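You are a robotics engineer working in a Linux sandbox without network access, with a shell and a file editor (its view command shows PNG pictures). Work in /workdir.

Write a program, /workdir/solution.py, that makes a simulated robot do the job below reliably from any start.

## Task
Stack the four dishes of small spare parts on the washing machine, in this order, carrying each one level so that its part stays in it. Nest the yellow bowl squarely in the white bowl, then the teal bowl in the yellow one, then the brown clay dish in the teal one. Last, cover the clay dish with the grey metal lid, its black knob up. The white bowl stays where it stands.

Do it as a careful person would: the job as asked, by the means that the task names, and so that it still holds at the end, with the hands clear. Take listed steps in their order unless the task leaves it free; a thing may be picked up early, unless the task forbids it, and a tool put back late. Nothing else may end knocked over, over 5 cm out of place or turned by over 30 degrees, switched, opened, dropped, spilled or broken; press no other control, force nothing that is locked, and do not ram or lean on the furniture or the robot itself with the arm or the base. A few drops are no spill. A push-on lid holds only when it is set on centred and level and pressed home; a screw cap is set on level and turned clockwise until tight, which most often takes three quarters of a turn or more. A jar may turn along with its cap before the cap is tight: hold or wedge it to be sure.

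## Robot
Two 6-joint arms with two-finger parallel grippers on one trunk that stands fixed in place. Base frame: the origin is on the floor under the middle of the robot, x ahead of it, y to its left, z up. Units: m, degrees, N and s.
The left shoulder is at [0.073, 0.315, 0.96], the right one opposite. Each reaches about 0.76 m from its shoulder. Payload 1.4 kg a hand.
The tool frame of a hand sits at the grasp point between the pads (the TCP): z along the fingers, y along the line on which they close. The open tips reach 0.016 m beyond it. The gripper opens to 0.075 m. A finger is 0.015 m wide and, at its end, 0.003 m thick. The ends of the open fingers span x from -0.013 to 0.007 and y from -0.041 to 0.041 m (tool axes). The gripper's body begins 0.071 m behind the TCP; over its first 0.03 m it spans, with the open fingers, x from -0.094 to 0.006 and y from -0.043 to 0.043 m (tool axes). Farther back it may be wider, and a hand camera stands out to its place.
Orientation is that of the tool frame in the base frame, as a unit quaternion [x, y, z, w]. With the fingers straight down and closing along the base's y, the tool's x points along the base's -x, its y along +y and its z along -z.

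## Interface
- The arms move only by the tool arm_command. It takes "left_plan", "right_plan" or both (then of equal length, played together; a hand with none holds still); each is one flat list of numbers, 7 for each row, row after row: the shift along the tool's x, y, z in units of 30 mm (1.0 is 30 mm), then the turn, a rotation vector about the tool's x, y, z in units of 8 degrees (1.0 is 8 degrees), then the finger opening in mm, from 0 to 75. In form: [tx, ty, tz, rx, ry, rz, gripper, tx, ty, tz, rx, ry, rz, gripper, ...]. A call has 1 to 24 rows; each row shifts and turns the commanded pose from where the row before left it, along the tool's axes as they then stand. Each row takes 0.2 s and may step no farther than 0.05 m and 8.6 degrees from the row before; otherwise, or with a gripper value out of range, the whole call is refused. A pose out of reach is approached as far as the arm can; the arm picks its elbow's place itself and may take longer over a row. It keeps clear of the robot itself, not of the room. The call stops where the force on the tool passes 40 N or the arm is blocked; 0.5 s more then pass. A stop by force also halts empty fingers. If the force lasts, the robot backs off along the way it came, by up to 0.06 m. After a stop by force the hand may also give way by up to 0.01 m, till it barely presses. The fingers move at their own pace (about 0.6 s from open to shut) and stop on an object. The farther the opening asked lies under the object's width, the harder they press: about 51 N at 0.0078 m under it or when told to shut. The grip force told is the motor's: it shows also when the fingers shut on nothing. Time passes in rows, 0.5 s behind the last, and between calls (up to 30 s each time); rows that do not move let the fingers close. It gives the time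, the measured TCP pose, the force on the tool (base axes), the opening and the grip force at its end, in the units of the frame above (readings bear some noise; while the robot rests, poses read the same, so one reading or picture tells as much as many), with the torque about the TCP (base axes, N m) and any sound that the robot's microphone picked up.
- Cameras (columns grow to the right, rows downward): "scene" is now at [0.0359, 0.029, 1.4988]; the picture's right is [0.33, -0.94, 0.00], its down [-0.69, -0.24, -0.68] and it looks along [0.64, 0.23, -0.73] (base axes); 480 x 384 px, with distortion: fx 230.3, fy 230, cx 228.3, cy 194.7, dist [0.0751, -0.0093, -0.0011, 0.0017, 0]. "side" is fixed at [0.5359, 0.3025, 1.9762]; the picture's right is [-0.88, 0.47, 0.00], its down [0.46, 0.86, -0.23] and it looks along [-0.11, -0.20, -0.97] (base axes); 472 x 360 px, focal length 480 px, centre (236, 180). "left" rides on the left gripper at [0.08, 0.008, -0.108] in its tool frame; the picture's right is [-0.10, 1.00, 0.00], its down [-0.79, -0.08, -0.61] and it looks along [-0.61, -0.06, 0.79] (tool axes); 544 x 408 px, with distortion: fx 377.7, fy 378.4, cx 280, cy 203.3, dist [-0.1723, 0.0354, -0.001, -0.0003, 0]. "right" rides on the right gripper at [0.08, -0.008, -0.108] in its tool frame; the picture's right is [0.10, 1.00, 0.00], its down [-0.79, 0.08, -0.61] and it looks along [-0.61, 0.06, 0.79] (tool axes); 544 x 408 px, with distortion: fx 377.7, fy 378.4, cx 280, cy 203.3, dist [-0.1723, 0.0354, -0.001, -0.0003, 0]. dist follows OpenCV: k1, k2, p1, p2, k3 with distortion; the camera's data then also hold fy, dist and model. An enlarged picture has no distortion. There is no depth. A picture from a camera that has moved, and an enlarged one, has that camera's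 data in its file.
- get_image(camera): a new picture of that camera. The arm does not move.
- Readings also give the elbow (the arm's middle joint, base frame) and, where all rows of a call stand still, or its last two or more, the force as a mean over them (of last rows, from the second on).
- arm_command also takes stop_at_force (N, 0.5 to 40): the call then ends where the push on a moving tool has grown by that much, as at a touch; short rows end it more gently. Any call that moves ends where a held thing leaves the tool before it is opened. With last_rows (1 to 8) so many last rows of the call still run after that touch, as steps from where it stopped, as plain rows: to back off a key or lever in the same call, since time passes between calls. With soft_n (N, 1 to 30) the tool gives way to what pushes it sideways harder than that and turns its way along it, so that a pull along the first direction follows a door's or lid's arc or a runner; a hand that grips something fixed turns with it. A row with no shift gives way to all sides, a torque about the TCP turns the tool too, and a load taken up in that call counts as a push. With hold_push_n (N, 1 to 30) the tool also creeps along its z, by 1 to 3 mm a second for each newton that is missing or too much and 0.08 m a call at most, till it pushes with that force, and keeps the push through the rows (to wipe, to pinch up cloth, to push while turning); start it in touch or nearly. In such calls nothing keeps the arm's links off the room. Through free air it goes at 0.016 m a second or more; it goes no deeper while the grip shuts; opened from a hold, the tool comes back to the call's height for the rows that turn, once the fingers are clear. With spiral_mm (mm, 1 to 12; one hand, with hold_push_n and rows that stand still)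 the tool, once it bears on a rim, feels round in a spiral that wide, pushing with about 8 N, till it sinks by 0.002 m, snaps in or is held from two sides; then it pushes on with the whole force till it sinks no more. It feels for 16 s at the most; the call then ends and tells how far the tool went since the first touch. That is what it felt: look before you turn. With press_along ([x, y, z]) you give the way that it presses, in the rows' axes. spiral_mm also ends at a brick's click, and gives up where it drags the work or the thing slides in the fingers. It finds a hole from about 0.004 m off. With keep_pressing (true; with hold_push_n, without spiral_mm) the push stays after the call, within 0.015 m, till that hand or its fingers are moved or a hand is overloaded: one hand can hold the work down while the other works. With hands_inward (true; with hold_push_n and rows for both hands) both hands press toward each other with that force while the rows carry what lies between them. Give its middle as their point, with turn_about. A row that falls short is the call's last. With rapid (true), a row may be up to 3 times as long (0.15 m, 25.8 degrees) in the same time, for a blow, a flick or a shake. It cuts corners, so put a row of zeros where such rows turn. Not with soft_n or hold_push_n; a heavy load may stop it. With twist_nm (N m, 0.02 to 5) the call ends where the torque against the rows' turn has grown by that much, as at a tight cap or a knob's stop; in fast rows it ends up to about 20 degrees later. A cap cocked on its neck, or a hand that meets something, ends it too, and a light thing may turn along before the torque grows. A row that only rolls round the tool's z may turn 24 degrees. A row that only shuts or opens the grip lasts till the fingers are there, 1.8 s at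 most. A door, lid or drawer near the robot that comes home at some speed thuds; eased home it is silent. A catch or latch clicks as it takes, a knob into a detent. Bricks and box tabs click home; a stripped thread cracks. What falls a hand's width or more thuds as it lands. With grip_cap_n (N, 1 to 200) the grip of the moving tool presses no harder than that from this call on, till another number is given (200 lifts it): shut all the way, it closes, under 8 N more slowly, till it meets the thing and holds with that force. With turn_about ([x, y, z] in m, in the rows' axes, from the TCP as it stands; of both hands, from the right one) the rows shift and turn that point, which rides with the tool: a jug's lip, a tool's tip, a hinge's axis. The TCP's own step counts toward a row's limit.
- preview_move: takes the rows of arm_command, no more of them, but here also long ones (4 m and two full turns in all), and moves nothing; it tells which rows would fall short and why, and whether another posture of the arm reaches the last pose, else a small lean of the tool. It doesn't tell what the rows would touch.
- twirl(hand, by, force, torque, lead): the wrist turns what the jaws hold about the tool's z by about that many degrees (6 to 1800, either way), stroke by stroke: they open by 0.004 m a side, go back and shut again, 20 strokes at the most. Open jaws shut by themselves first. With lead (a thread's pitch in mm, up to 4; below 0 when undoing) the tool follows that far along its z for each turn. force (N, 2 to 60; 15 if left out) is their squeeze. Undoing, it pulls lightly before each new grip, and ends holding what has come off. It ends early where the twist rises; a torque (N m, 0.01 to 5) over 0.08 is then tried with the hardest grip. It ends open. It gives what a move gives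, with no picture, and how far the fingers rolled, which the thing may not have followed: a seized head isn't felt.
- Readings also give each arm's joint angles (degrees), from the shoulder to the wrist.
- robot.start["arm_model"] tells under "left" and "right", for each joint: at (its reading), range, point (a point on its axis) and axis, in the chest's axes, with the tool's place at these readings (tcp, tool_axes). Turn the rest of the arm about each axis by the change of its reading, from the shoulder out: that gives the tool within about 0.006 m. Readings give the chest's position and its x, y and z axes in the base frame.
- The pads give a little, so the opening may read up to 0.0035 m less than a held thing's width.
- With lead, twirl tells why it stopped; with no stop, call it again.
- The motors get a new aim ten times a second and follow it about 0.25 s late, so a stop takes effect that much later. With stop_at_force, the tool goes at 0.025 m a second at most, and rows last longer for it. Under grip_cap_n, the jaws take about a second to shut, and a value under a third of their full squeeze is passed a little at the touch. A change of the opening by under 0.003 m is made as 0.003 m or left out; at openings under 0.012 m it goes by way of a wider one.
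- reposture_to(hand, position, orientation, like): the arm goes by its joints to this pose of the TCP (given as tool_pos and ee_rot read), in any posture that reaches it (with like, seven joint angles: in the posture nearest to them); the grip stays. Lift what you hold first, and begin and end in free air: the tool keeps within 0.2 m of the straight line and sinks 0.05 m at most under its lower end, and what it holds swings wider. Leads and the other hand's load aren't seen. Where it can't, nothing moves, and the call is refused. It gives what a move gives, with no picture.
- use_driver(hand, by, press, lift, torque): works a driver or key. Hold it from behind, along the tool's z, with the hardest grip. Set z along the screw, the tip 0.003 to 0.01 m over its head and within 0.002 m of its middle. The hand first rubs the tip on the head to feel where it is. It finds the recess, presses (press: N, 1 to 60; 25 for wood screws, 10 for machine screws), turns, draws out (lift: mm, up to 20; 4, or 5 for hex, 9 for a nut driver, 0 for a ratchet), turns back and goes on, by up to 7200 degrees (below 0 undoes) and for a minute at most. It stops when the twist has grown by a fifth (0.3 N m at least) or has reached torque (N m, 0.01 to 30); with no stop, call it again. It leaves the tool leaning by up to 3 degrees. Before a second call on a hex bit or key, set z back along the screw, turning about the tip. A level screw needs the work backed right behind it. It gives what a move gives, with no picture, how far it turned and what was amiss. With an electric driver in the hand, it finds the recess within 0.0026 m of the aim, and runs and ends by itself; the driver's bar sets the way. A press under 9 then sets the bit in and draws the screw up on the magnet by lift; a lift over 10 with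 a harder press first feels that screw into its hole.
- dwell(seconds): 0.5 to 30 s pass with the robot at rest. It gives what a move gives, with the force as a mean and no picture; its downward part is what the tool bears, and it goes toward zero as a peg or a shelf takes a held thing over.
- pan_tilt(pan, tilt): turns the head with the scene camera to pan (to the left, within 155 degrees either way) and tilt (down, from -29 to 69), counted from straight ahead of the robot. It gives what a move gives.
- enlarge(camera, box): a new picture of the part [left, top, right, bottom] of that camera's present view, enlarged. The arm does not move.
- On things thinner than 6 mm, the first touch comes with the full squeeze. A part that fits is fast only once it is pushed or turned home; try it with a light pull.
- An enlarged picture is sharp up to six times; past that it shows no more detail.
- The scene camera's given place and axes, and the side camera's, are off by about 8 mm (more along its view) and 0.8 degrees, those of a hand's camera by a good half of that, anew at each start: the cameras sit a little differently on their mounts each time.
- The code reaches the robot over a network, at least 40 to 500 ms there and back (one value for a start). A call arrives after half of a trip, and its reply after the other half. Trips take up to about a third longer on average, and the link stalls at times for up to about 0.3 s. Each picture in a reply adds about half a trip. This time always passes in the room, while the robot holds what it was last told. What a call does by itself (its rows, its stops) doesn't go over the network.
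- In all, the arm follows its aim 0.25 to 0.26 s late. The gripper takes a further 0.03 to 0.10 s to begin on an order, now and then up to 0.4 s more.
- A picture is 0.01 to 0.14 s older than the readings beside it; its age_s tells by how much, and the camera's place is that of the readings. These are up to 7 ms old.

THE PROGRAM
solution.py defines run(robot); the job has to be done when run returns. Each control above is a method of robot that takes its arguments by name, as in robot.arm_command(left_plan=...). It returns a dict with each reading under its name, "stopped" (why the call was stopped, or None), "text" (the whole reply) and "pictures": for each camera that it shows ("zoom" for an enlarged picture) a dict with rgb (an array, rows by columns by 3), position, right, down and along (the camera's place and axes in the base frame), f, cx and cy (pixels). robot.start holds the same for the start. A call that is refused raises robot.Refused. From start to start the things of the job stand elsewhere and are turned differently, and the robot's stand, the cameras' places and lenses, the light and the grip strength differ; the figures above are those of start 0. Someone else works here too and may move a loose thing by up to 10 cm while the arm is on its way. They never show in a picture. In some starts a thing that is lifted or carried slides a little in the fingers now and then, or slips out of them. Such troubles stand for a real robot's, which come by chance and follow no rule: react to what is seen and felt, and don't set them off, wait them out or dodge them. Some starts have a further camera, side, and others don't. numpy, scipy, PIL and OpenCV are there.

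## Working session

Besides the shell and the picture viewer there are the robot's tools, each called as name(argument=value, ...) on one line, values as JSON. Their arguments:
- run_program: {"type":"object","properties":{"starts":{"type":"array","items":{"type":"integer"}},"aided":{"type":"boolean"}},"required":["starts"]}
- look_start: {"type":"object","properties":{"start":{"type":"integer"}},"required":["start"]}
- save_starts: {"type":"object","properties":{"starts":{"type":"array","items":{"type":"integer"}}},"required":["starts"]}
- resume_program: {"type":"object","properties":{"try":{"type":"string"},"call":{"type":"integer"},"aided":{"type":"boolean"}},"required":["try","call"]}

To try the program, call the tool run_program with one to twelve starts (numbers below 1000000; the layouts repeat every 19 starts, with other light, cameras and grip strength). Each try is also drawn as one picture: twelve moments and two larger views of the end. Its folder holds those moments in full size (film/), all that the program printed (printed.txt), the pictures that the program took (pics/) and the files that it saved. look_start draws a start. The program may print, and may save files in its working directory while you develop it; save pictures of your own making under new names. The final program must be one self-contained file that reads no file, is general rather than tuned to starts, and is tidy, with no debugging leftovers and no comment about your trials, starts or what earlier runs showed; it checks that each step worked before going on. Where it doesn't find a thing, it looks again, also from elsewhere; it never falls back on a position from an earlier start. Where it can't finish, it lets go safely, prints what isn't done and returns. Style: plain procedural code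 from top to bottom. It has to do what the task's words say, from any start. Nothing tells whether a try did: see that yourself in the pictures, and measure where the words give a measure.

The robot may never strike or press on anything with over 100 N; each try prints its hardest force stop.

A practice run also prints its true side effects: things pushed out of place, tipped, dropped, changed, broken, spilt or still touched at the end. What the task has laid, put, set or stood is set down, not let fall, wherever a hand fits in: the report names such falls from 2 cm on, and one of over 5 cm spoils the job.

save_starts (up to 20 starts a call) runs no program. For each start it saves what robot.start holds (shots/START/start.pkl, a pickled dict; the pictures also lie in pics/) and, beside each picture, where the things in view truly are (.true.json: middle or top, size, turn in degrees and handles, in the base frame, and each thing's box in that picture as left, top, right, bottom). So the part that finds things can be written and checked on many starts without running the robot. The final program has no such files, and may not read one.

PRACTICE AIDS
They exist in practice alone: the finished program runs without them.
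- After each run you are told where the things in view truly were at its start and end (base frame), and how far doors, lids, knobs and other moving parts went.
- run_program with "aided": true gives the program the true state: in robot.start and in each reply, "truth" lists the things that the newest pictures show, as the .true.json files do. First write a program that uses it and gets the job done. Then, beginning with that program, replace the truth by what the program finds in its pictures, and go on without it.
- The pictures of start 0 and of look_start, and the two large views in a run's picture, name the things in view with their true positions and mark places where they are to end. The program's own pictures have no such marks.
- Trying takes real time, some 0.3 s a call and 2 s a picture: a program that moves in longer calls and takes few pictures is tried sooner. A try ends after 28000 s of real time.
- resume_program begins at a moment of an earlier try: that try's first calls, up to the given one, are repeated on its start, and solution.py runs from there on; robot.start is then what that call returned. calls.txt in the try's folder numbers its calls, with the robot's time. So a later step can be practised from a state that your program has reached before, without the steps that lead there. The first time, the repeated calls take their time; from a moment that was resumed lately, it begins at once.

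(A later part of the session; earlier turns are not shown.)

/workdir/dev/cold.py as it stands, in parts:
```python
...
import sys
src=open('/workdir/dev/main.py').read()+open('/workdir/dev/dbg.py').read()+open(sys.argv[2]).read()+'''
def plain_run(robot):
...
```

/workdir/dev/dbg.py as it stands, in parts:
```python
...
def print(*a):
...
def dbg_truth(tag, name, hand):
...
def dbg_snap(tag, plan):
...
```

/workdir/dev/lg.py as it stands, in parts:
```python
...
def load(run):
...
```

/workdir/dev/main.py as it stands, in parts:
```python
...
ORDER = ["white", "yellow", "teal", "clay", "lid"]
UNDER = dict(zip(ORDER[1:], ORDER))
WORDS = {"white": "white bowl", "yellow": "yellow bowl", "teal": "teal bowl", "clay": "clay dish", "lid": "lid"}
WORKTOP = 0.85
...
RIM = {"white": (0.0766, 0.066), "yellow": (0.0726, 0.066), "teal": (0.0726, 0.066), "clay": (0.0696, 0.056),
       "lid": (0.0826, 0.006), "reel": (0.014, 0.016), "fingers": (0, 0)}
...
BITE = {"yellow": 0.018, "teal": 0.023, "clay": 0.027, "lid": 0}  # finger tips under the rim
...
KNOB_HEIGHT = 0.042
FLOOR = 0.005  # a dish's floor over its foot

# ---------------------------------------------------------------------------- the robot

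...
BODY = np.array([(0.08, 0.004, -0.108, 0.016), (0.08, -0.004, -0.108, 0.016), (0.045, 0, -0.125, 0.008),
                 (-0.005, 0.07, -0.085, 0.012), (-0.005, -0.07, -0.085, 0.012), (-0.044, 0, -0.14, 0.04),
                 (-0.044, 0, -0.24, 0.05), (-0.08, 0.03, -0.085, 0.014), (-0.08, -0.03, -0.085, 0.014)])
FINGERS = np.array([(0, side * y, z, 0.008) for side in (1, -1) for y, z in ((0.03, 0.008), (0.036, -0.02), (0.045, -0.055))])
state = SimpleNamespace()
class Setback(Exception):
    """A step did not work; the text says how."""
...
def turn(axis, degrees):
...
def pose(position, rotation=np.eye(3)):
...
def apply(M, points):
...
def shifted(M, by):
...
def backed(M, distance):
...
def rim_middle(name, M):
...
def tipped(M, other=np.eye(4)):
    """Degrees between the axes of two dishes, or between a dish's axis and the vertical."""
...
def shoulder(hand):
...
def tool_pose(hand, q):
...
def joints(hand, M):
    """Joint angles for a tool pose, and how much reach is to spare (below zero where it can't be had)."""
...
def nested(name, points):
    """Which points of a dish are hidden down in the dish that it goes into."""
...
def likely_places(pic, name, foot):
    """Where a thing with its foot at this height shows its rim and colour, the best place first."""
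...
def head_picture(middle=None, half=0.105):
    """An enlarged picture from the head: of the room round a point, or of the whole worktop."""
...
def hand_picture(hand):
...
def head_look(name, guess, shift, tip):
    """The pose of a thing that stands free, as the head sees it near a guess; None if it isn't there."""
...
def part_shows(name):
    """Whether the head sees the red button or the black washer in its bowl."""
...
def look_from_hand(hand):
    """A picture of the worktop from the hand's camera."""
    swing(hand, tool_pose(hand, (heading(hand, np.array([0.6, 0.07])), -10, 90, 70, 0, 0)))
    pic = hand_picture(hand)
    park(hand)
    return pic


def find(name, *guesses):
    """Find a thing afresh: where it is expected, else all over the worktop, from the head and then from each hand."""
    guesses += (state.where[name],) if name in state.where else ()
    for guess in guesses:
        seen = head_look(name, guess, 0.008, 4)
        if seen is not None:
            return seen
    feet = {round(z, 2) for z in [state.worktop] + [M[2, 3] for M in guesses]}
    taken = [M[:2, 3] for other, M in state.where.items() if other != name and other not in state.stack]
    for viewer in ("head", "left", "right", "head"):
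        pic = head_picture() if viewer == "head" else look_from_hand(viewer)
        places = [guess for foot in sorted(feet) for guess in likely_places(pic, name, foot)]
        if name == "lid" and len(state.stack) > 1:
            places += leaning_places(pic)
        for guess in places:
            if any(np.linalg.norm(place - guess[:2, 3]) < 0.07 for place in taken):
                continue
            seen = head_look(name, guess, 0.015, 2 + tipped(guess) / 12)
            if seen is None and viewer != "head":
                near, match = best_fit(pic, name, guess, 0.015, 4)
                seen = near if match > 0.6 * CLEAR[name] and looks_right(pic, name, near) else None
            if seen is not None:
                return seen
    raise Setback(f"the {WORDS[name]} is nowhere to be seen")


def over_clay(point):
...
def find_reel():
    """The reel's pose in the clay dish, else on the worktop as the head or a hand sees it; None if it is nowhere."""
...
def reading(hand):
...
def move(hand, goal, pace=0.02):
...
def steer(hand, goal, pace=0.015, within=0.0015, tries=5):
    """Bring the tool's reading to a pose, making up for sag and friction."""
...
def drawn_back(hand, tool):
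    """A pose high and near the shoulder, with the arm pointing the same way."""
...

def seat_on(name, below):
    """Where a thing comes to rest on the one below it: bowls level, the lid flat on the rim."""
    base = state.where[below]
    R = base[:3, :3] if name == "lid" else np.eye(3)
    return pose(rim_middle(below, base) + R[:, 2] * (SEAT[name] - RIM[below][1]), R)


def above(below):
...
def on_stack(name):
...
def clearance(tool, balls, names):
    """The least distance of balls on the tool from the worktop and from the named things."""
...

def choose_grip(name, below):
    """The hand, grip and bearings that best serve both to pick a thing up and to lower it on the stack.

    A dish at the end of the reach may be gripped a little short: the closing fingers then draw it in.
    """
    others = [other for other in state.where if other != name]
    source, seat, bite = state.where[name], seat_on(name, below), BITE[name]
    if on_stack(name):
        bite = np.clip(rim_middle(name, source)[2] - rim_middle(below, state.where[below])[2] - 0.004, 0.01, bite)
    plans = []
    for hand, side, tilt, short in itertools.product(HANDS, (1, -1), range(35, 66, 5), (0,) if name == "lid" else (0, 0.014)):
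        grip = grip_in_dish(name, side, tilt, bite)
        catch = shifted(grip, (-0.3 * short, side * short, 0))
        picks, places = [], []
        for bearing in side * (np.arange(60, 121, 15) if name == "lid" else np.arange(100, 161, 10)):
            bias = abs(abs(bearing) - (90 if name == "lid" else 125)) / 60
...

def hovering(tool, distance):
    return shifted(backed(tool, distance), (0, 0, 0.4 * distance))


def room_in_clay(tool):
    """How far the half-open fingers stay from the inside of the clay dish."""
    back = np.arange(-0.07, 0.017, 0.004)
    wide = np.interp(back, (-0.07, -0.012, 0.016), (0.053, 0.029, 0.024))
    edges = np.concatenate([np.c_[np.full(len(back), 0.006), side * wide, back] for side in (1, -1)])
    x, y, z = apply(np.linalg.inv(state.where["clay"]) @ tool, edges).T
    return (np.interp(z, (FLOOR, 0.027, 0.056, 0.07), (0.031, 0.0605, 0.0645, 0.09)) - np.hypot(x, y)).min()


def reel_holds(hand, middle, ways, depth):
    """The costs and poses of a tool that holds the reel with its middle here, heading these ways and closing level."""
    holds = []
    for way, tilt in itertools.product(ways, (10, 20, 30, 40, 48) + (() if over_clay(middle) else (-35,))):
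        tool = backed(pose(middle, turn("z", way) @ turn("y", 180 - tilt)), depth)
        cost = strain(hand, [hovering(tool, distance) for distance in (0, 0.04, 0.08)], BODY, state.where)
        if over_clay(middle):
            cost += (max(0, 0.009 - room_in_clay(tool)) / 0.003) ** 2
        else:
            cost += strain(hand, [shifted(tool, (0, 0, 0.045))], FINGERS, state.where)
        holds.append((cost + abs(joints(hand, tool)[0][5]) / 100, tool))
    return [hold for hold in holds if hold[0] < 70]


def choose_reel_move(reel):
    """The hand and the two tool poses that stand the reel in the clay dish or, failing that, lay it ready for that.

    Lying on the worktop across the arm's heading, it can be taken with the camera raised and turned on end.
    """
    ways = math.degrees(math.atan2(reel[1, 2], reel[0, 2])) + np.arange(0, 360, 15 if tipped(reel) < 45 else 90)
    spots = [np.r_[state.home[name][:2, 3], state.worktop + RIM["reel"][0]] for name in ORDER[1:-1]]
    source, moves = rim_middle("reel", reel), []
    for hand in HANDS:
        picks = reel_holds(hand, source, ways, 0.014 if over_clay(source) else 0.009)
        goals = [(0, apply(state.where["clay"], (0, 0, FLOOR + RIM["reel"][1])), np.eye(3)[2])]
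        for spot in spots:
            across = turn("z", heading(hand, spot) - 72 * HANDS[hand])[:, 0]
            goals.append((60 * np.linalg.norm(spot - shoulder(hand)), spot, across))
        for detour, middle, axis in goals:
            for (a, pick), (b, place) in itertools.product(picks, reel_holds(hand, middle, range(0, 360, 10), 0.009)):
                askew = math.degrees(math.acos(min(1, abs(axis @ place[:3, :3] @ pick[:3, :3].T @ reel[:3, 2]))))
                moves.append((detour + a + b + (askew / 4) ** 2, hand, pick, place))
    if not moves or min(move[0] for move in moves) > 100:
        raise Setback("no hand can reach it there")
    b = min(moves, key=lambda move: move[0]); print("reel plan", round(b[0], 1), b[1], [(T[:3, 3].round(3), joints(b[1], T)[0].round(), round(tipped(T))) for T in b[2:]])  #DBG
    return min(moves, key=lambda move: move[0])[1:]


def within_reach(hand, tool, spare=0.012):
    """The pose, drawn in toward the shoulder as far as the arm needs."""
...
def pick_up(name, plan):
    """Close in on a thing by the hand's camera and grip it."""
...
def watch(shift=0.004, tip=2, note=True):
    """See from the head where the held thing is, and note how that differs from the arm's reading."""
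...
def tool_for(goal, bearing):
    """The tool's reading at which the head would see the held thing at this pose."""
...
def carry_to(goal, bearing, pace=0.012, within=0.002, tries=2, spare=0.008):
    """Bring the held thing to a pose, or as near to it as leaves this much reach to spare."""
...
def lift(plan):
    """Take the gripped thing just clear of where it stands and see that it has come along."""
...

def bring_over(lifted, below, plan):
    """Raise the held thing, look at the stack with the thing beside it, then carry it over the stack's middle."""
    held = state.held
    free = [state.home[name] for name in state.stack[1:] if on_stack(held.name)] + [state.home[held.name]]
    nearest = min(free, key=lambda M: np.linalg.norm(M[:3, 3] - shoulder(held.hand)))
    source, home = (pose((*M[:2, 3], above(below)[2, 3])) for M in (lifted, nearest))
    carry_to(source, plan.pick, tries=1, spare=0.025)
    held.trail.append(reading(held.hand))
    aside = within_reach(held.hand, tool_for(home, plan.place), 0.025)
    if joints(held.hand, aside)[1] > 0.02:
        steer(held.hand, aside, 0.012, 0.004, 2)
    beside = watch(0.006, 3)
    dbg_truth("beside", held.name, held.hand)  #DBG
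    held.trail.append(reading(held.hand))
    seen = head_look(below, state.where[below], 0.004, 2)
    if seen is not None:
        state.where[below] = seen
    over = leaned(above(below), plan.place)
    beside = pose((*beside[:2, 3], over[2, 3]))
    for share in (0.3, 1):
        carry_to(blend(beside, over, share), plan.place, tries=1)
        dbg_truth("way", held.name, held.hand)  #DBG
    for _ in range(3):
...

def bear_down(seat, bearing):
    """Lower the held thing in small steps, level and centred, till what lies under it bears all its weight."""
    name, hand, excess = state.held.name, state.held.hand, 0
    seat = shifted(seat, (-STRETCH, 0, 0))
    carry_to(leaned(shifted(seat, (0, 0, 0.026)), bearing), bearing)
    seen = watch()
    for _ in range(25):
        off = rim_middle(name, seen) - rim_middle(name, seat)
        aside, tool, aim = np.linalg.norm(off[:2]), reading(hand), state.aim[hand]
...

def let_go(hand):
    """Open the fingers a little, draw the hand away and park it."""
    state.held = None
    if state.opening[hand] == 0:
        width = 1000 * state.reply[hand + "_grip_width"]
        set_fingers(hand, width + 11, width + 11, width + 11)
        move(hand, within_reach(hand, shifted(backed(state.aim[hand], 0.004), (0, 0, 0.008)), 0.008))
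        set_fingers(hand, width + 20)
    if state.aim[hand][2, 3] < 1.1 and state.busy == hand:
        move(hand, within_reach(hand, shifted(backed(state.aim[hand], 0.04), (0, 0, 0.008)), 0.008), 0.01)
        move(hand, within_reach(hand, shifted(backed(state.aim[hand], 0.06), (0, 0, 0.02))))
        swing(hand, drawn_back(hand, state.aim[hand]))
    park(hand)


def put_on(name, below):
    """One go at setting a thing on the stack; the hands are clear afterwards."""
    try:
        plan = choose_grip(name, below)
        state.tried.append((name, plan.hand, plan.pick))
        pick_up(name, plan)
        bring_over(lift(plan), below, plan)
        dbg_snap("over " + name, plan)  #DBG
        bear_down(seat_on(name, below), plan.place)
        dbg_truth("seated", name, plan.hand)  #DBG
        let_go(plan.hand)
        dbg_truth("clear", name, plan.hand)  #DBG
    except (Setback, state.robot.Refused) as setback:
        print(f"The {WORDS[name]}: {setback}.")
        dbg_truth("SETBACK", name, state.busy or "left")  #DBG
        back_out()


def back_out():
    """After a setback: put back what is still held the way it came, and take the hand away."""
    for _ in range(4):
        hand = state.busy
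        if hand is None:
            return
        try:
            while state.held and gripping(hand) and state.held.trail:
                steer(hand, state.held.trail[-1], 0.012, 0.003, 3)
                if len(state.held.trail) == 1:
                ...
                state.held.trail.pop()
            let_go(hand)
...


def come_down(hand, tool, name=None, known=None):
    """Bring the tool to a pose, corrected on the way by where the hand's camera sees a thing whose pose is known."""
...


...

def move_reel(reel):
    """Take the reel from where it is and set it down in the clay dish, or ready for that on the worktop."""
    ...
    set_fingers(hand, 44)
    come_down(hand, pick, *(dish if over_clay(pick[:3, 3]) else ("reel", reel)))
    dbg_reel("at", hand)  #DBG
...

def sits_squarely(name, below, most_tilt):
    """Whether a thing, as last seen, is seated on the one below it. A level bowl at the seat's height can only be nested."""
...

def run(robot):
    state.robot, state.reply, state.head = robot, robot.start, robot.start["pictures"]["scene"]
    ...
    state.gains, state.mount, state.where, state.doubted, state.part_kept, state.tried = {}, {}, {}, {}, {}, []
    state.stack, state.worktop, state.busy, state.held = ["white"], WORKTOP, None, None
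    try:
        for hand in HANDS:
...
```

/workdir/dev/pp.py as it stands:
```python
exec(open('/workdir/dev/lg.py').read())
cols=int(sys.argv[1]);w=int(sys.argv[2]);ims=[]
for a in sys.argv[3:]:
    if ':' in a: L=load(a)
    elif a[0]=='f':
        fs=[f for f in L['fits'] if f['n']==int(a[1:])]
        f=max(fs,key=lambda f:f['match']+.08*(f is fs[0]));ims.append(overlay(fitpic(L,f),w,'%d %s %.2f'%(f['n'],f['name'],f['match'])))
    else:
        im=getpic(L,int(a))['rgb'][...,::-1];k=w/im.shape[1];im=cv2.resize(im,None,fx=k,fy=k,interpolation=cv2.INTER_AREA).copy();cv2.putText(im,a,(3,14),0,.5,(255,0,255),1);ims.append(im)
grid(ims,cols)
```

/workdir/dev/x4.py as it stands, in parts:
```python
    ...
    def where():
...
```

View /workdir/pics/m.png

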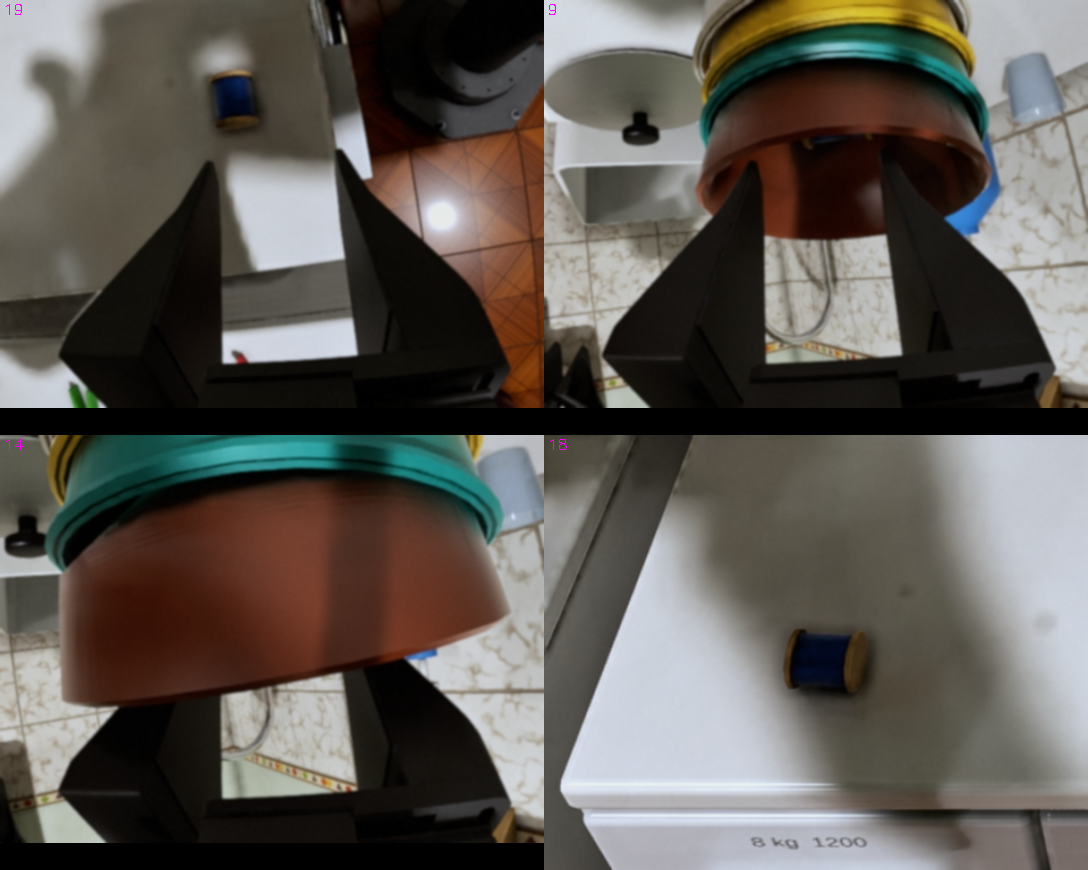

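```bash
cd /workdir && cat dev/plan_reel.py && python3 - <<'E'
import re
p='dev/main.py'; s=open(p).read()
def rep(a,b,n=1):
    global s
    assert s.count(a)==n,(a,s.count(a))
    s=s.replace(a,b)
rep('''WORDS = {"white": "white bowl", "yellow": "yellow bowl", "teal": "teal bowl", "clay": "clay dish", "lid": "lid"}''',
    '''WORDS = {"white": "white bowl", "yellow": "yellow bowl", "teal": "teal bowl", "clay": "clay dish", "lid": "lid", "reel": "reel"}''')
rep('''def seat_on(name, below):
    """Where a thing comes to rest on the one below it: bowls level, the lid flat on the rim."""
    base = state.where[below]
''','''def seat_of(name):
    """Where a thing comes to rest on the one below it: bowls level, the lid flat on the rim."""
    below = UNDER[name]
    base = state.where[below]
''')
rep('''def choose_grip(name, below):
    """The hand, grip and bearings that best serve both to pick a thing up and to lower it on the stack.
''','''def choose_grip(name, seat):
    """The hand, grip and bearings that best serve both to pick a thing up and to lower it on a seat.
''')
rep('''    source, seat, bite = state.where[name], seat_on(name, below), BITE[name]
''','''    source, below, bite = state.where[name], UNDER[name], BITE[name]
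''')
rep('''    edges = np.concatenate([np.c_[np.full(len(back), 0.006), side * wide, back] for side in (1, -1)])
''','''    edges = np.concatenate([np.c_[x, side * wide, back] for side in (1, -1) for x in (np.full(len(back), 0.006), 0.76 * back - 0.019)])
''')
rep('''    for way, tilt in itertools.product(ways, (10, 20, 30, 40, 48) + (() if over_clay(middle) else (-35,))):''',
    '''    for way, tilt in itertools.product(ways, (-35, -28, -20, 10, 20, 30, 40, 48)):''')
rep('''    Lying on the worktop across the arm's heading, it can be taken with the camera raised and turned on end.
''','''    A lying reel is taken with the camera raised and is turned on end as the camera comes down.
''')
rep('''    spots = [np.r_[state.home[name][:2, 3], state.worktop + RIM["reel"][0]] for name in ORDER[1:-1]]
''','''    spots = [apply(spot, (0, 0, RIM["reel"][0])) for spot in free_spots()]
''')
rep('''                moves.append((detour + a + b + (askew / 4) ** 2, hand, pick, place))''',
    '''                moves.append((detour + a + b + (askew / 12) ** 4, hand, pick, place))''')
rep('''def hovering(tool, distance):''','''def free_spots():
    """The places on the worktop that dishes have left."""
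    spots = [pose((*state.home[name][:2, 3], state.worktop)) for name in ORDER[1:-1]]
    return [spot for spot in spots if all(np.linalg.norm((M - spot)[:2, 3]) > 0.1 for M in state.where.values())]


def hovering(tool, distance):''')
rep('''    pic = hand_picture(hand)
    if bearing is None:
''','''    pic = hand_picture(hand)
    if name == "reel":
        middle = rim_middle(name, guess)
        ways = [rim_middle(name, place) - middle for place in likely_places(pic, name, middle[2] - RIM[name][1])]
        guess = shifted(guess, next((way for way in ways if np.linalg.norm(way) < 4 * shift), 0))
    if bearing is None:
''')
a=s.index('def bring_over('); b=s.index('def bear_down(')
s=s[:a]+'''def bring_beside(lifted, plan):
    """Raise the held thing to the height of the stack's top and hold it beside the stack."""
    held = state.held
    free = [state.home[name] for name in state.stack[1:] if on_stack(held.name)] + [state.home[held.name]]
    nearest = min(free, key=lambda M: np.linalg.norm(M[:3, 3] - shoulder(held.hand)))
    source, home = (pose((*M[:2, 3], above(UNDER[held.name])[2, 3])) for M in (lifted, nearest))
    carry_to(source, plan.pick, tries=1, spare=0.025)
    held.trail.append(reading(held.hand))
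    aside = within_reach(held.hand, tool_for(home, plan.place), 0.025)
    if joints(held.hand, aside)[1] > 0.02:
        steer(held.hand, aside, 0.012, 0.004, 2)
    beside = watch(0.006, 3)
    dbg_truth("beside", held.name, held.hand)  #DBG
    held.trail.append(reading(held.hand))
    return beside


def bring_over(beside, plan):
    """Look at the stack once more, then carry the held thing over its middle."""
    held, below = state.held, UNDER[state.held.name]
'''+s[s.index('    seen = head_look(below, state.where[below], 0.004, 2)'):]
rep('''def let_go(hand):''','''def withdraw(hand, back, up, pace=0.02, spare=0.008):
    """Draw the tool back along the fingers and up, if the joints allow it."""
    goal = within_reach(hand, shifted(backed(state.aim[hand], back), (0, 0, up)), spare)
    if joints(hand, goal)[1] > 0:
        move(hand, goal, pace)


def let_go(hand):''')
rep('''        move(hand, within_reach(hand, shifted(backed(state.aim[hand], 0.004), (0, 0, 0.008)), 0.008))
''','''        withdraw(hand, 0.004, 0.008)
''')
rep('''        move(hand, within_reach(hand, shifted(backed(state.aim[hand], 0.04), (0, 0, 0.008)), 0.008), 0.01)
        move(hand, within_reach(hand, shifted(backed(state.aim[hand], 0.06), (0, 0, 0.02))))
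''','''        withdraw(hand, 0.04, 0.008, pace=0.01)
        withdraw(hand, 0.06, 0.02, spare=0.012)
''')
a=s.index('def put_on('); b=s.index('def back_out(')
s=s[:a]+'''def take(name, seat):
    """Pick a thing up with a grip that suits this seat; gives the plan and the thing's pose beside the stack."""
    plan = choose_grip(name, seat)
    state.tried.append((name, plan.hand, plan.pick))
    pick_up(name, plan)
    return plan, bring_beside(lift(plan), plan)


def put_on(name):
    plan, beside = take(name, seat_of(name))
    bring_over(beside, plan)
    dbg_snap("over " + name, plan)  #DBG
    bear_down(seat_of(name), plan.place)
    dbg_truth("seated", name, plan.hand)  #DBG
    let_go(plan.hand)
    dbg_truth("clear", name, plan.hand)  #DBG


def set_aside(name):
    """Take a dish off the stack and stand it on the free spot nearest to the robot."""
    state.home[name] = min(free_spots(), key=lambda spot: spot[0, 3], default=state.home[name])
    plan, _ = take(name, state.home[name])
    bear_down(state.home[name], plan.place)
    let_go(plan.hand)


'''+s[b:]
rep('''def come_down(''','''def attempt(step, name, *more):
    """One go at a step with the named thing; the hands are clear afterwards."""
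    try:
        step(name, *more)
    except (Setback, state.robot.Refused) as setback:
        print(f"The {WORDS[name]}: {setback}.")
        dbg_truth("SETBACK", name if name != "reel" else "clay", state.busy or "left")  #DBG
        back_out()


def come_down(''')
rep('''def move_reel(reel):''','''def move_reel(name, reel):''')
rep('''else ("reel", reel)))''','''else (name, reel)))''')
a=s.index('def sits_squarely('); b=s.index('def run(robot)')
s=s[:a]+'''def sits_squarely(name, most_tilt):
    """Whether a thing, as last seen, is seated on the one below it. A level bowl at the seat's height can only be nested."""
    seat = seat_of(name)
    off = rim_middle(name, state.where[name]) - rim_middle(name, seat)
    print("   stands?", name, (off * 1000).round(1), np.degrees(state.where[name][:2, 2]).round(1))  #DBG
    centred = np.linalg.norm(off[:2]) < (0.007 if name == "lid" else 0.11)
    return centred and -0.01 < off[2] < 0.012 and tipped(state.where[name], seat) < most_tilt


def follow_stack(name):
    """Note that the stack stands under this thing."""
    for lower in state.stack:
        if lower != name:
            M = state.where[lower]
            state.where[lower] = pose((*rim_middle(name, state.where[name])[:2], M[2, 3]), M[:3, :3])


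def stand_reel():
    """Whether the reel stands in the clay dish. Where it has been upset, it is stood there again.

    The fingers have room to fetch it out of the dish only with the dish on the worktop.
    """
    while True:
        reel = find_reel()
        print("reel", None if reel is None else (rim_middle("reel", reel).round(3), reel[:3, 2].round(2)))  #DBG
        inside = reel is not None and over_clay(rim_middle("reel", reel))
        stands = inside and tipped(reel) < 45
        if stands or reel is None or state.goes["reel"] == MOST_GOES or tipped(state.where["clay"]) > 11:
            return stands
        state.goes["reel"] += 1
        if inside and on_stack("clay"):
            attempt(set_aside, "clay")
        else:
            attempt(move_reel, "reel", reel)
        state.where["clay"] = find("clay", state.home["clay"])


def stack_up():
    while len(state.stack) < len(ORDER):
        below, name = ORDER[len(state.stack) - 1:len(state.stack) + 1]
        if state.goes[name] == MOST_GOES:
            raise Setback(f"the {WORDS[name]} won't go on the stack")
        state.goes[name] += 1
        dbg_snap("begin " + name, None)  #DBG
        attempt(put_on, name)
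        state.where[name] = find(name, seat_of(name))
        most_tilt = min(2 + 3 * state.goes[name], 11)
        if name != "lid" and sits_squarely(name, most_tilt):
            state.part_kept[name] = stand_reel() if name == "clay" else part_shows(name)
        if sits_squarely(name, most_tilt):
            follow_stack(name)
            state.stack.append(name)
        elif not on_stack(name):
            state.home[name] = state.where[name]
            state.where[below] = find(below)
            if below != "white" and not sits_squarely(below, 11):
                state.stack.pop()
            else:
                follow_stack(below)
        for other in ORDER[ORDER.index(name) + 1:]:
            state.where[other] = state.home[other] = find(other)


'''+s[b:]
rep('''    state.stack, state.worktop, state.busy, state.held = ["white"], WORKTOP, None, None
''','''    state.stack, state.goes, state.worktop, state.busy, state.held = ["white"], dict.fromkeys(WORDS, 0), WORKTOP, None, None
''')
rep('''FLOOR = 0.005  # a dish's floor over its foot
''','''FLOOR = 0.005  # a dish's floor over its foot
MOST_GOES = 6
''')
open(p,'w').write(s)
c=open('dev/cold.py').read().replace('    head_picture()\n','    state.goes = dict.fromkeys(WORDS, 0)\n    head_picture()\n')
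open('dev/cold.py','w').write(c)
E
grep -n "seat_on" dev/*.py | grep -v main_v | grep -v solution_v | head; python3 -m py_compile dev/main.py
```

```text
exec(open('/workdir/dev/lg.py').read())
import time
rng=np.random.default_rng(1)
keep=print
for W in ((0.481,0.05),(0.51,.114),(0.56,-0.032),(0.56,.052),(0.616,0.1),(0.604,0.05)):
    W=np.array(W);state.worktop=.85
    state.where={n:pose((*W,z)) for n,z in (('white',.85),('yellow',.872),('teal',.90),('clay',.94))}
    state.where['lid']=pose((*(W+(-.06,-.21)),.85))
    state.home={n:pose((*(W+d),.85)) for n,d in (('yellow',(-.06,.2)),('teal',(.12,-.19)),('clay',(.12,.18)))}
    o=[]
    for a in range(0,180,15):
        b=rng.uniform(0,6.3);R=turn('z',a)@turn('y',90);reel=pose(np.r_[W+.017*np.array([np.cos(b),np.sin(b)]),.959]-R[:,2]*.016,R)
        t=''
        for k in range(3):
            print=lambda *a:None
            try: hand,pick,place=choose_reel_move(reel)
            except Setback as e: t+='X';break
            for T in (pick,place):
                if over_clay(T[:3,3]): t+='%s r%.0f t%.0f s%.0f,'%(hand[0],1000*room_in_clay(T),180-tipped(T),1000*joints(hand,T)[1])
                qa,qb=joints(hand,drawn_back(hand,T))[0],joints(hand,within_reach(hand,hovering(T,.09)))[0]
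                c=min(clearance(tool_pose(hand,qa+s*(qb-qa)),np.r_[BODY,FINGERS],state.where) for s in np.linspace(0,1,15))
                if c<.025: t+='!%.0f '%(c*1000)
            reel=place@np.linalg.inv(pick)@reel
            if over_clay(reel[:3,3]): break
        o.append(t+str(k+1))
    keep(W,' | '.join(o))
dev/final_v28.py:561:def seat_on(name, below):
dev/final_v28.py:620:    source, seat, bite = state.where[name], seat_on(name, below), BITE[name]
dev/final_v28.py:840:        bear_down(seat_on(name, below), plan.place)
dev/final_v28.py:868:    seat = seat_on(name, below)
dev/final_v28.py:890:        state.where[name] = find(name, seat_on(name, below))
dev/x1.py:14:    plan = choose_grip(name, seat_on(name, below), above(below))
dev/x3.py:3:    bear_down(seat_on(name, below), plan.place)
dev/x3.py:7:    state.where[name] = find(name, seat_on(name, below))
```

```bash
cd /workdir && sed -i 's/np.linalg.norm((M - spot)\[:2, 3\]) > 0.1 for M/np.linalg.norm((M - spot)[:2, 3]) > 0.16 for M/' dev/main.py && cat > dev/plan_reel.py <<'E'
exec(open('/workdir/dev/lg.py').read())
import time
rng=np.random.default_rng(1)
keep=print
mode=sys.argv[1]
for W in ((0.481,0.05),(0.51,.114),(0.56,-0.032),(0.56,.052),(0.616,0.1),(0.604,0.05)):
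    W=np.array(W);state.worktop=.85
    state.where={n:pose((*W,z)) for n,z in (('white',.85),('yellow',.872),('teal',.90),('clay',.94))}
    state.where['lid']=pose((*(W+(-.06,-.21)),.85))
    state.home={n:pose((*(W+d),.85)) for n,d in (('yellow',(-.06,.2)),('teal',(.12,-.19)),('clay',(.12,.18)))}
    if mode=='dish': state.where['clay']=state.home['clay']=state.home['yellow']
    o=[]
    for a in range(0,180,20):
        b=rng.uniform(0,6.3);R=turn('z',a)@turn('y',90)
        if mode=='dish': mid=state.where['clay'][:3,3]+np.r_[.02*np.array([np.cos(b),np.sin(b)]),.019]
        else: mid=np.r_[W+(rng.uniform(-.1,.15),rng.uniform(.12,.25)),.864]
        reel=pose(mid-R[:,2]*.016,R)
        t=''
        for k in range(3):
            print=lambda *a:None
            try: hand,pick,place=choose_reel_move(reel)
            except Setback as e: t+='X';break
            for T in (pick,place):
                t+='%s%+.0f '%(hand[0],-math.degrees(math.asin(T[2,0])))
                if over_clay(T[:3,3]): t+='r%.0f '%(1000*room_in_clay(T))
                qa,qb=joints(hand,drawn_back(hand,T))[0],joints(hand,within_reach(hand,hovering(T,.09)))[0]
                c=min(clearance(tool_pose(hand,qa+s*(qb-qa)),np.r_[BODY,FINGERS],state.where) for s in np.linspace(0,1,15))
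                if c<.025: t+='!%.0f '%(c*1000)
            reel=place@np.linalg.inv(pick)@reel
            if over_clay(reel[:3,3]): t+='a%.0f '%min(tipped(reel),180-tipped(reel));break
        o.append(t+'#'+str(k+1))
    keep(W,' | '.join(o))
E
time python3 dev/plan_reel.py dish; time python3 dev/plan_reel.py top
```

```text
[0.481 0.05 ] X#1 | X#1 | X#1 | X#1 | r+48 r2 !18 r+48 r+40 r+30 r+30 r+30 #3 | X#1 | X#1 | X#1 | r+40 r-11 r+30 r+30 r+30 r+30 r+30 #3
[0.51  0.114] X#1 | X#1 | X#1 | X#1 | X#1 | X#1 | X#1 | X#1 | X#1
[ 0.56  -0.032] X#1 | X#1 | X#1 | X#1 | X#1 | X#1 | r+48 r-2 r+40 r+40 r+40 r+40 r+40 #3 | r+40 r-10 r+40 r+40 r+40 r+40 r+40 #3 | r+40 r-10 r+40 r+40 r+40 r+40 r+40 #3
[0.56  0.052] X#1 | X#1 | X#1 | X#1 | X#1 | X#1 | X#1 | X#1 | X#1
[0.616 0.1  ] X#1 | X#1 | X#1 | l-20 r-14 l+48 r-1 a22 #1 | X#1 | X#1 | X#1 | X#1 | X#1
[0.604 0.05 ] X#1 | X#1 | X#1 | l-20 r-5 l+48 r-1 a22 #1 | X#1 | X#1 | X#1 | X#1 | X#1
[0.481 0.05 ] l+30 l+30 l-35 l+40 r9 a15 #2 | l+20 l+10 l-35 l+40 r9 a15 #2 | l+20 l+10 l-35 l+40 r9 a15 #2 | l+40 l+10 l-35 l+40 r9 a15 #2 | l+30 l+10 l-35 l+40 r9 a15 #2 | l-35 l+40 r9 a15 #1 | l-35 l+40 r9 a15 #1 | l+20 l+10 l-35 l+40 r9 a15 #2 | l+30 l+30 l-35 l+40 r9 a15 #2
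[0.51  0.114] l+20 l+20 l-35 l+40 r9 a15 #2 | l+20 l+10 l-35 l+40 r9 a15 #2 | l+40 l+10 l-35 l+40 r9 a15 #2 | l+40 l+10 l-35 l+40 r9 a15 #2 | l+40 l+10 l-35 l+40 r9 a15 #2 | l+40 l+10 l-35 l+40 r9 a15 #2 | l-35 l+40 r9 a15 #1 | l+40 l+40 l-35 l+40 r9 a15 #2 | l+20 l+10 l-35 l+40 r9 a15 #2
[ 0.56  -0.032] l+30 l+30 l-35 l+40 r9 a15 #2 | l+48 !17 l+40 l-35 l+40 r9 a7 #2 | l-35 l+40 r9 a15 #1 | l+48 l+40 l-35 l+40 r9 a15 #2 | l+40 l+40 l-35 l+40 r9 a15 #2 | l-35 l+40 r9 a15 #1 | l+30 l+40 l-35 l+40 r9 a15 #2 | l+40 l+40 l-35 l+40 r9 a15 #2 | l+48 l+40 l-35 l+40 r9 a7 #2
[0.56  0.052] X#1 | l+20 l+40 l-35 l+40 r9 a15 #2 | l+40 l+40 l-35 l+40 r9 a15 #2 | l-20 l+48 r-1 a22 #1 | l+40 l+40 l-35 l+40 r9 a15 #2 | l+30 l+40 l-35 l+40 r9 a15 #2 | l+48 l+40 l-35 l+40 r9 a7 #2 | l+40 l+40 l-35 l+40 r9 a15 #2 | l+40 l+40 l-35 l+40 r9 a15 #2
[0.616 0.1  ] l+40 l+40 l-35 l+40 r9 a15 #2 | l+40 l+40 l-35 l+40 r9 a15 #2 | l+40 l+40 l-35 l+40 r9 a15 #2 | l+48 l+40 l-35 l+40 r9 a15 #2 | l+48 l+40 l-35 l+40 r9 a15 #2 | l+40 l+40 l-35 l+40 r9 a15 #2 | l-35 l+40 r9 a15 #1 | l+40 l+40 l-35 l+40 r9 a15 #2 | l+48 l+40 l-35 l+40 r9 a7 #2
[0.604 0.05 ] l+40 l+40 l-35 l+40 r9 a15 #2 | l-35 l+40 l-35 l+40 r9 a15 #2 | l+40 l+40 l-35 l+40 r9 a15 #2 | l+48 l+40 l-35 l+40 r9 a15 #2 | l+48 l+40 l-35 l+40 r9 a15 #2 | l+48 l+40 l-35 l+40 r9 a15 #2 | l-35 l+40 r9 a15 #1 | l+40 l+40 l-35 l+40 r9 a15 #2 | l+40 l+40 l-35 l+40 r9 a15 #2
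real	0m37.426s
user	0m37.502s
sys	0m0.069s

real	1m59.362s
user	1m58.873s
sys	0m0.056s
```

```bash
cd /workdir && cat > /tmp/t.py <<'E'
exec(open('/workdir/dev/lg.py').read())
for W in ((0.481,0.05),(0.56,-0.032),(0.616,0.1)):
    W=np.array(W);state.worktop=.85
    state.where={n:pose((*W,z)) for n,z in (('white',.85),('yellow',.872),('teal',.90),('clay',.94))}
    state.where['lid']=pose((*(W+(-.06,-.21)),.85))
    state.where['clay']=pose((*(W+(-.06,.2)),.85))
    mid=state.where['clay'][:3,3]+(0,0,.019)
    for tilt in (-35,-28,-20,10,40,48):
        o=[]
        for way in range(0,360,20):
            tool=backed(pose(mid,turn('z',way)@turn('y',180-tilt)),.012)
            tools=[hovering(tool,d) for d in (0,.04,.08)]
            sp=min(joints('left',t)[1] for t in tools); rm=min(clearance(t,BODY,state.where) for t in tools)
            if sp>0: o.append('%d:s%.0f,c%.0f'%(way,sp*1000,rm*1000))
        print(W,tilt,'room %.0f'%(room_in_clay(tool)*1000),*o)
E
python3 /tmp/t.py
```

```text
[0.481 0.05 ] -35 room -56 100:s39,c31 120:s18,c31 220:s1,c31 240:s50,c27
[0.481 0.05 ] -28 room -48 100:s39,c35 120:s13,c35 240:s48,c34 260:s3,c-5
[0.481 0.05 ] -20 room -20 80:s2,c35 100:s36,c35 120:s5,c35 240:s43,c35 260:s9,c12
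[0.481 0.05 ] 10 room 12 0:s46,c45 20:s42,c45 40:s35,c45 60:s24,c45 80:s13,c37 100:s1,c21 260:s10,c45 280:s22,c45 300:s33,c45 320:s41,c45 340:s45,c45
[0.481 0.05 ] 40 room 8 0:s111,c32 20:s124,c32 40:s104,c32 60:s44,c26 280:s31,c32 300:s92,c32 320:s128,c32 340:s113,c32
[0.481 0.05 ] 48 room -3 0:s85,c16 20:s100,c16 40:s118,c16 60:s41,c12 280:s24,c16 300:s102,c16 320:s106,c16 340:s87,c16
[ 0.56  -0.032] -35 room -56 100:s44,c31 220:s18,c31
[ 0.56  -0.032] -28 room -48 100:s39,c35 220:s15,c35
[ 0.56  -0.032] -20 room -20 100:s31,c35 220:s10,c35
[ 0.56  -0.032] 10 room 12
[ 0.56  -0.032] 40 room 8 0:s165,c32 20:s132,c32 40:s74,c32 280:s49,c32 300:s116,c32 320:s156,c32 340:s173,c32
[ 0.56  -0.032] 48 room -3 0:s151,c16 20:s152,c16 40:s91,c16 280:s58,c16 300:s139,c16 320:s159,c16 340:s144,c16
[0.616 0.1  ] -35 room -56 120:s26,c31 240:s26,c27
[0.616 0.1  ] -28 room -48 120:s23,c35 240:s23,c34
[0.616 0.1  ] -20 room -20 120:s18,c35 240:s18,c35
[0.616 0.1  ] 10 room 12
[0.616 0.1  ] 40 room 8 0:s145,c32 20:s132,c32 40:s96,c32 60:s42,c26 300:s42,c32 320:s96,c32 340:s132,c32
[0.616 0.1  ] 48 room -3 0:s168,c16 20:s169,c16 40:s128,c16 60:s58,c12 300:s58,c16 320:s128,c16 340:s169,c16
```

```bash
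cd /workdir && python3 - <<'E'
p='dev/main.py'; s=open(p).read()
def rep(a,b,n=1):
    global s
    assert s.count(a)==n,(a,s.count(a))
    s=s.replace(a,b)
rep('''    return (np.interp(z, (FLOOR, 0.027, 0.056, 0.07), (0.031, 0.0605, 0.0645, 0.09)) - np.hypot(x, y)).min()
''','''    inside, over = np.interp(z, (FLOOR, 0.027, 0.056), (0.031, 0.0605, 0.0645)) - np.hypot(x, y), z - RIM["clay"][1]
    return np.where(over > 0, np.hypot(inside, over), inside).min()
''')
rep('''    spots = [apply(spot, (0, 0, RIM["reel"][0])) for spot in free_spots()]
''','''    floor = shifted(state.where["clay"], (0, 0, FLOOR))
    spots = [apply(spot, (0, 0, RIM["reel"][0])) for spot in free_spots() + [floor] * (not on_stack("clay"))]
''')
rep('''        goals = [(0, apply(state.where["clay"], (0, 0, FLOOR + RIM["reel"][1])), np.eye(3)[2])]''',
'''        goals = [(0, rim_middle("reel", floor), np.eye(3)[2])]''')
open(p,'w').write(s)
E
sed -i "s/state.worktop=.85/state.worktop=.85;state.stack=ORDER[:3]/" dev/plan_reel.py /tmp/t.py; sed -i "s/if over_clay(reel\[:3,3\]): t+='a/if over_clay(reel[:3,3]) and abs(reel[2,2])>.7: t+='a/" dev/plan_reel.py; python3 /tmp/t.py | cut -c1-60; time python3 dev/plan_reel.py dish
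```

```text
[0.481 0.05 ] -35 room -56 100:s39,c31 120:s18,c31 220:s1,c3
[0.481 0.05 ] -28 room -46 100:s39,c35 120:s13,c35 240:s48,c
[0.481 0.05 ] -20 room -18 80:s2,c35 100:s36,c35 120:s5,c35 
[0.481 0.05 ] 10 room 19 0:s46,c45 20:s42,c45 40:s35,c45 60:
[0.481 0.05 ] 40 room 6 0:s111,c32 20:s124,c32 40:s104,c32 6
[0.481 0.05 ] 48 room 0 0:s85,c16 20:s100,c16 40:s118,c16 60
[ 0.56  -0.032] -35 room -56 100:s44,c31 220:s18,c31
[ 0.56  -0.032] -28 room -46 100:s39,c35 220:s15,c35
[ 0.56  -0.032] -20 room -18 100:s31,c35 220:s10,c35
[ 0.56  -0.032] 10 room 19
[ 0.56  -0.032] 40 room 6 0:s165,c32 20:s132,c32 40:s74,c32 
[ 0.56  -0.032] 48 room 0 0:s151,c16 20:s152,c16 40:s91,c16 
[0.616 0.1  ] -35 room -56 120:s26,c31 240:s26,c27
[0.616 0.1  ] -28 room -46 120:s23,c35 240:s23,c34
[0.616 0.1  ] -20 room -18 120:s18,c35 240:s18,c35
[0.616 0.1  ] 10 room 19
[0.616 0.1  ] 40 room 6 0:s145,c32 20:s132,c32 40:s96,c32 60
[0.616 0.1  ] 48 room 0 0:s168,c16 20:s169,c16 40:s128,c16 6
[0.481 0.05 ] l+20 r9 l+20 r16 l+10 r15 l+10 r17 l+10 r17 l+10 r17 #3 | l+20 r9 l+20 r16 l+10 r15 l+10 r17 l+10 r17 l+10 r17 #3 | l+20 r12 l+20 r16 l+10 r15 l+10 r17 l+10 r17 l+10 r17 #3 | l+40 r12 l+10 r17 l+10 r17 l+10 r17 l+10 r17 l+10 r17 #3 | l+10 r4 l+10 r17 l+10 r17 l+10 r17 l+10 r17 l+10 r17 #3 | l+10 r6 l+10 r17 l+10 r17 l+10 r17 l+10 r17 l+10 r17 #3 | l+20 r14 l+20 r16 l+10 r15 l+10 r17 l+10 r17 l+10 r17 #3 | l+20 r8 l+20 r16 l+10 r15 l+10 r17 l+10 r17 l+10 r17 #3 | l+10 r6 l+10 r17 l+10 r16 l+10 r17 l+10 r17 l+10 r17 #3
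[0.51  0.114] l+30 r14 l+30 r13 l+10 r15 l+10 r17 l+10 r17 l+10 r17 #3 | l+30 r12 l+10 r17 l+10 r17 l+10 r17 l+10 r17 l+10 r17 #3 | l+10 r8 l+20 r16 l+10 r15 l+10 r17 l+10 r17 l+10 r17 #3 | l+10 r7 l+10 r17 l+10 r17 l+10 r17 l+10 r17 l+10 r17 #3 | l+20 r4 l+10 r17 l+10 r17 l+10 r17 l+10 r17 l+10 r17 #3 | l+10 r3 l+10 r17 l+10 r17 l+10 r17 l+10 r17 l+10 r17 #3 | l+10 r5 l+10 r17 l+10 r17 l+10 r17 l+10 r17 l+10 r17 #3 | l+20 r14 l+10 r17 l+10 r17 l+10 r17 l+10 r17 l+10 r17 #3 | l+20 r7 l+20 r16 l+10 r15 l+10 r17 l+10 r17 l+10 r17 #3
[ 0.56  -0.032] l+20 r3 l+30 r13 l+30 r10 l+20 r16 l+30 r12 l+20 r16 #3 | l+20 r7 l+30 r13 l+30 r13 l+30 r13 l+30 r13 l+30 r13 #3 | l+20 r9 l+30 r13 l+30 r13 l+30 r13 l+30 r13 l+30 r13 #3 | l+20 r3 l+30 r13 l+30 r13 l+30 r13 l+30 r13 l+30 r13 #3 | l+20 r9 l+30 r13 l+30 r13 l+30 r13 l+30 r13 l+30 r13 #3 | l+40 r11 l+30 r13 l+30 r13 l+30 r13 l+30 r13 l+30 r13 #3 | l+30 r7 l+30 r13 l+30 r13 l+30 r13 l+30 r13 l+30 r13 #3 | l+20 r5 l+30 r13 l+30 r10 l+20 r16 l+30 r12 l+20 r16 #3 | l+20 r5 l+30 r13 l+30 r10 l+20 r16 l+30 r12 l+20 r16 #3
[0.56  0.052] l+20 r2 l+20 r16 l+20 r14 l+30 r13 l+30 r13 l+30 r13 #3 | l+30 r8 l+30 r13 l+20 r14 l+30 r13 l+30 r13 l+30 r13 #3 | l+20 r9 l+30 r13 l+30 r13 l+30 r13 l+30 r13 l+30 r13 #3 | l+10 r6 l+30 r13 l+30 r13 l+30 r13 l+30 r13 l+30 r13 #3 | l+20 r6 l+30 r13 l+30 r13 l+30 r13 l+30 r13 l+30 r13 #3 | l+20 r5 l+30 r13 l+30 r13 l+30 r13 l+30 r13 l+30 r13 #3 | l+30 r12 l+30 r13 l+20 r14 l+30 r13 l+30 r13 l+30 r13 #3 | l+20 r8 l+30 r13 l+30 r13 l+30 r13 l+30 r13 l+30 r13 #3 | l+30 r15 l+30 r13 l+20 r14 l+30 r13 l+30 r13 l+30 r13 #3
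[0.616 0.1  ] l+30 r13 l+30 r13 l+30 r10 l+30 r13 l+30 r13 l+30 r13 #3 | l+20 r8 l+30 r13 l+30 r10 l+30 r13 l+30 r13 l+30 r13 #3 | l+20 r4 l+30 r13 l+30 r13 l+30 r13 l+30 r13 l+30 r13 #3 | l+30 r5 l+30 r13 l+30 r13 l+30 r13 l+30 r13 l+30 r13 #3 | l+20 r2 l+30 r13 l+30 r13 l+30 r13 l+30 r13 l+30 r13 #3 | l+20 r5 l+30 r13 l+30 r13 l+30 r13 l+30 r13 l+30 r13 #3 | l+20 r9 l+30 r13 l+30 r13 l+30 r13 l+30 r13 l+30 r13 #3 | l+30 r6 l+30 r13 l+30 r13 l+30 r13 l+30 r13 l+30 r13 #3 | l+30 r8 l+30 r13 l+30 r10 l+30 r13 l+30 r13 l+30 r13 #3
[0.604 0.05 ] l+20 r9 l+30 r13 l+30 r10 l+20 r16 l+30 r12 l+20 r16 #3 | l+20 r7 l+30 r13 l+30 r10 l+20 r16 l+30 r12 l+20 r16 #3 | l+30 r8 l+30 r13 l+30 r13 l+30 r13 l+30 r13 l+30 r13 #3 | l+40 r14 l+40 r5 l+30 r10 l+30 r13 l+30 r13 l+30 r13 #3 | l+20 r6 l+30 r13 l+30 r13 l+30 r13 l+30 r13 l+30 r13 #3 | l+20 r3 l+30 r13 l+30 r13 l+30 r13 l+30 r13 l+30 r13 #3 | l+40 r11 l+40 r5 l+30 r10 l+30 r13 l+30 r13 l+30 r13 #3 | l+30 r12 l+30 r13 l+30 r13 l+30 r13 l+30 r13 l+30 r13 #3 | l+30 r5 l+30 r13 l+30 r10 l+30 r13 l+30 r13 l+30 r13 #3
real	2m21.690s
user	2m21.376s
sys	0m0.035s
```

```bash
cd /workdir && cat > /tmp/t.py <<'E'
exec(open('/workdir/dev/lg.py').read())
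for run in ('45:91','46:91'):
    L=load(run)
    for m in L['moves']:
        if 330<m['t']<346:
            t=m['truth']
            print(run,m['t'],'aim',m['aim'][:3,3].round(3),'read',m['read'][:3,3].round(3),'F',m['force'],'w',m['width'],[ (n,t[n]['centre'],t[n].get('tilt')) for n in ('clay','reel') if n in t])
E
python3 /tmp/t.py; python3 dev/pp.py 3 400 46:91 7 8 9 45:91 7 8 9
```

```text
45:91 331.4 aim [0.4   0.137 1.148] read [0.4   0.138 1.15 ] F [4.9, -2.0, 5.8] w 0.0439 [('clay', [0.556, 0.014, 0.967], 2), ('reel', [0.544, 0.032, 0.958], 91)]
45:91 333.8 aim [0.483 0.089 1.069] read [0.484 0.09  1.07 ] F [-0.5, 0.1, 1.1] w 0.0439 [('clay', [0.556, 0.014, 0.967], 2), ('reel', [0.544, 0.032, 0.958], 91)]
45:91 336.4 aim [0.52  0.065 0.998] read [0.519 0.067 1.005] F [-1.2, 0.9, 2.6] w 0.0439 [('clay', [0.556, 0.014, 0.967], 2), ('reel', [0.544, 0.032, 0.958], 91)]
45:91 337.3 aim [0.522 0.065 0.994] read [0.52  0.067 1.004] F [1.4, 0.5, 6.6] w 0.0439 [('clay', [0.556, 0.013, 0.966], 2), ('reel', [0.545, 0.032, 0.958], 91)]
45:91 338.3 aim [0.523 0.064 0.989] read [0.52  0.066 1.004] F [-2.3, 3.1, 5.9] w 0.0439 [('clay', [0.556, 0.013, 0.966], 2), ('reel', [0.545, 0.031, 0.958], 91)]
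45:91 339.9 aim [0.536 0.05  0.964] read [0.54  0.048 0.976] F [-4.8, 2.0, 0.0] w 0.0439 [('clay', [0.558, 0.011, 0.967], 3), ('reel', [0.547, 0.029, 0.957], 90)]
45:91 340.8 aim [0.529 0.055 0.968] read [0.538 0.05  0.977] F [11.0, -3.8, 2.5] w 0.0439 [('clay', [0.557, 0.012, 0.968], 3), ('reel', [0.546, 0.03, 0.957], 89)]
45:91 341.8 aim [0.524 0.057 0.969] read [0.532 0.054 0.976] F [11.1, -4.7, 3.5] w 0.0439 [('clay', [0.554, 0.014, 0.968], 5), ('reel', [0.543, 0.031, 0.958], 89)]
45:91 343.0 aim [0.529 0.05  0.953] read [0.538 0.046 0.972] F [5.5, -2.3, 5.6] w 0.0439 [('clay', [0.557, 0.012, 0.968], 5), ('reel', [0.546, 0.029, 0.957], 89)]
45:91 344.9 aim [0.529 0.05  0.953] read [0.538 0.045 0.967] F [-1.6, 1.4, 2.3] w 0.0313 [('clay', [0.556, 0.012, 0.968], 6), ('reel', [0.546, 0.029, 0.957], 88)]
46:91 331.6 aim [0.4   0.137 1.148] read [0.399 0.138 1.15 ] F [-0.1, 2.2, -1.2] w 0.0439 [('clay', [0.556, 0.014, 0.967], 2), ('reel', [0.544, 0.032, 0.958], 91)]
46:91 333.9 aim [0.483 0.089 1.069] read [0.484 0.09  1.071] F [-4.1, 1.9, -1.7] w 0.0439 [('clay', [0.556, 0.014, 0.967], 2), ('reel', [0.544, 0.032, 0.958], 91)]
46:91 336.5 aim [0.52  0.065 0.998] read [0.519 0.067 1.005] F [-4.8, 2.7, 0.7] w 0.0439 [('clay', [0.556, 0.014, 0.966], 2), ('reel', [0.544, 0.032, 0.958], 91)]
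46:91 337.5 aim [0.522 0.065 0.994] read [0.519 0.067 1.005] F [-2.0, 2.7, 4.0] w 0.0439 [('clay', [0.556, 0.014, 0.966], 2), ('reel', [0.545, 0.032, 0.958], 91)]
46:91 338.4 aim [0.524 0.064 0.989] read [0.519 0.067 1.004] F [-3.9, 3.1, 4.0] w 0.0439 [('clay', [0.556, 0.013, 0.966], 2), ('reel', [0.545, 0.032, 0.958], 91)]
46:91 340.0 aim [0.537 0.05  0.964] read [0.542 0.045 0.999] F [-9.6, 4.7, 3.5] w 0.0439 [('clay', [0.582, -0.005, 0.968], 4), ('reel', [0.57, 0.012, 0.957], 89)]
46:91 341.1 aim [0.53  0.055 0.96 ] read [0.537 0.049 0.992] F [5.3, -1.9, 6.2] w 0.0439 [('clay', [0.58, -0.004, 0.97], 12), ('reel', [0.569, 0.012, 0.957], 87)]
46:91 342.0 aim [0.528 0.056 0.96 ] read [0.537 0.051 0.99 ] F [-3.0, 1.1, 1.4] w 0.0439 [('clay', [0.579, -0.003, 0.97], 14), ('reel', [0.569, 0.013, 0.957], 87)]
46:91 344.4 aim [0.514 0.076 1.   ] read [0.514 0.075 0.999] F [0.1, -0.1, -1.3] w 0.0439 [('clay', [0.58, -0.004, 0.965], 5), ('reel', [0.595, -0.021, 0.954], 92)]
```

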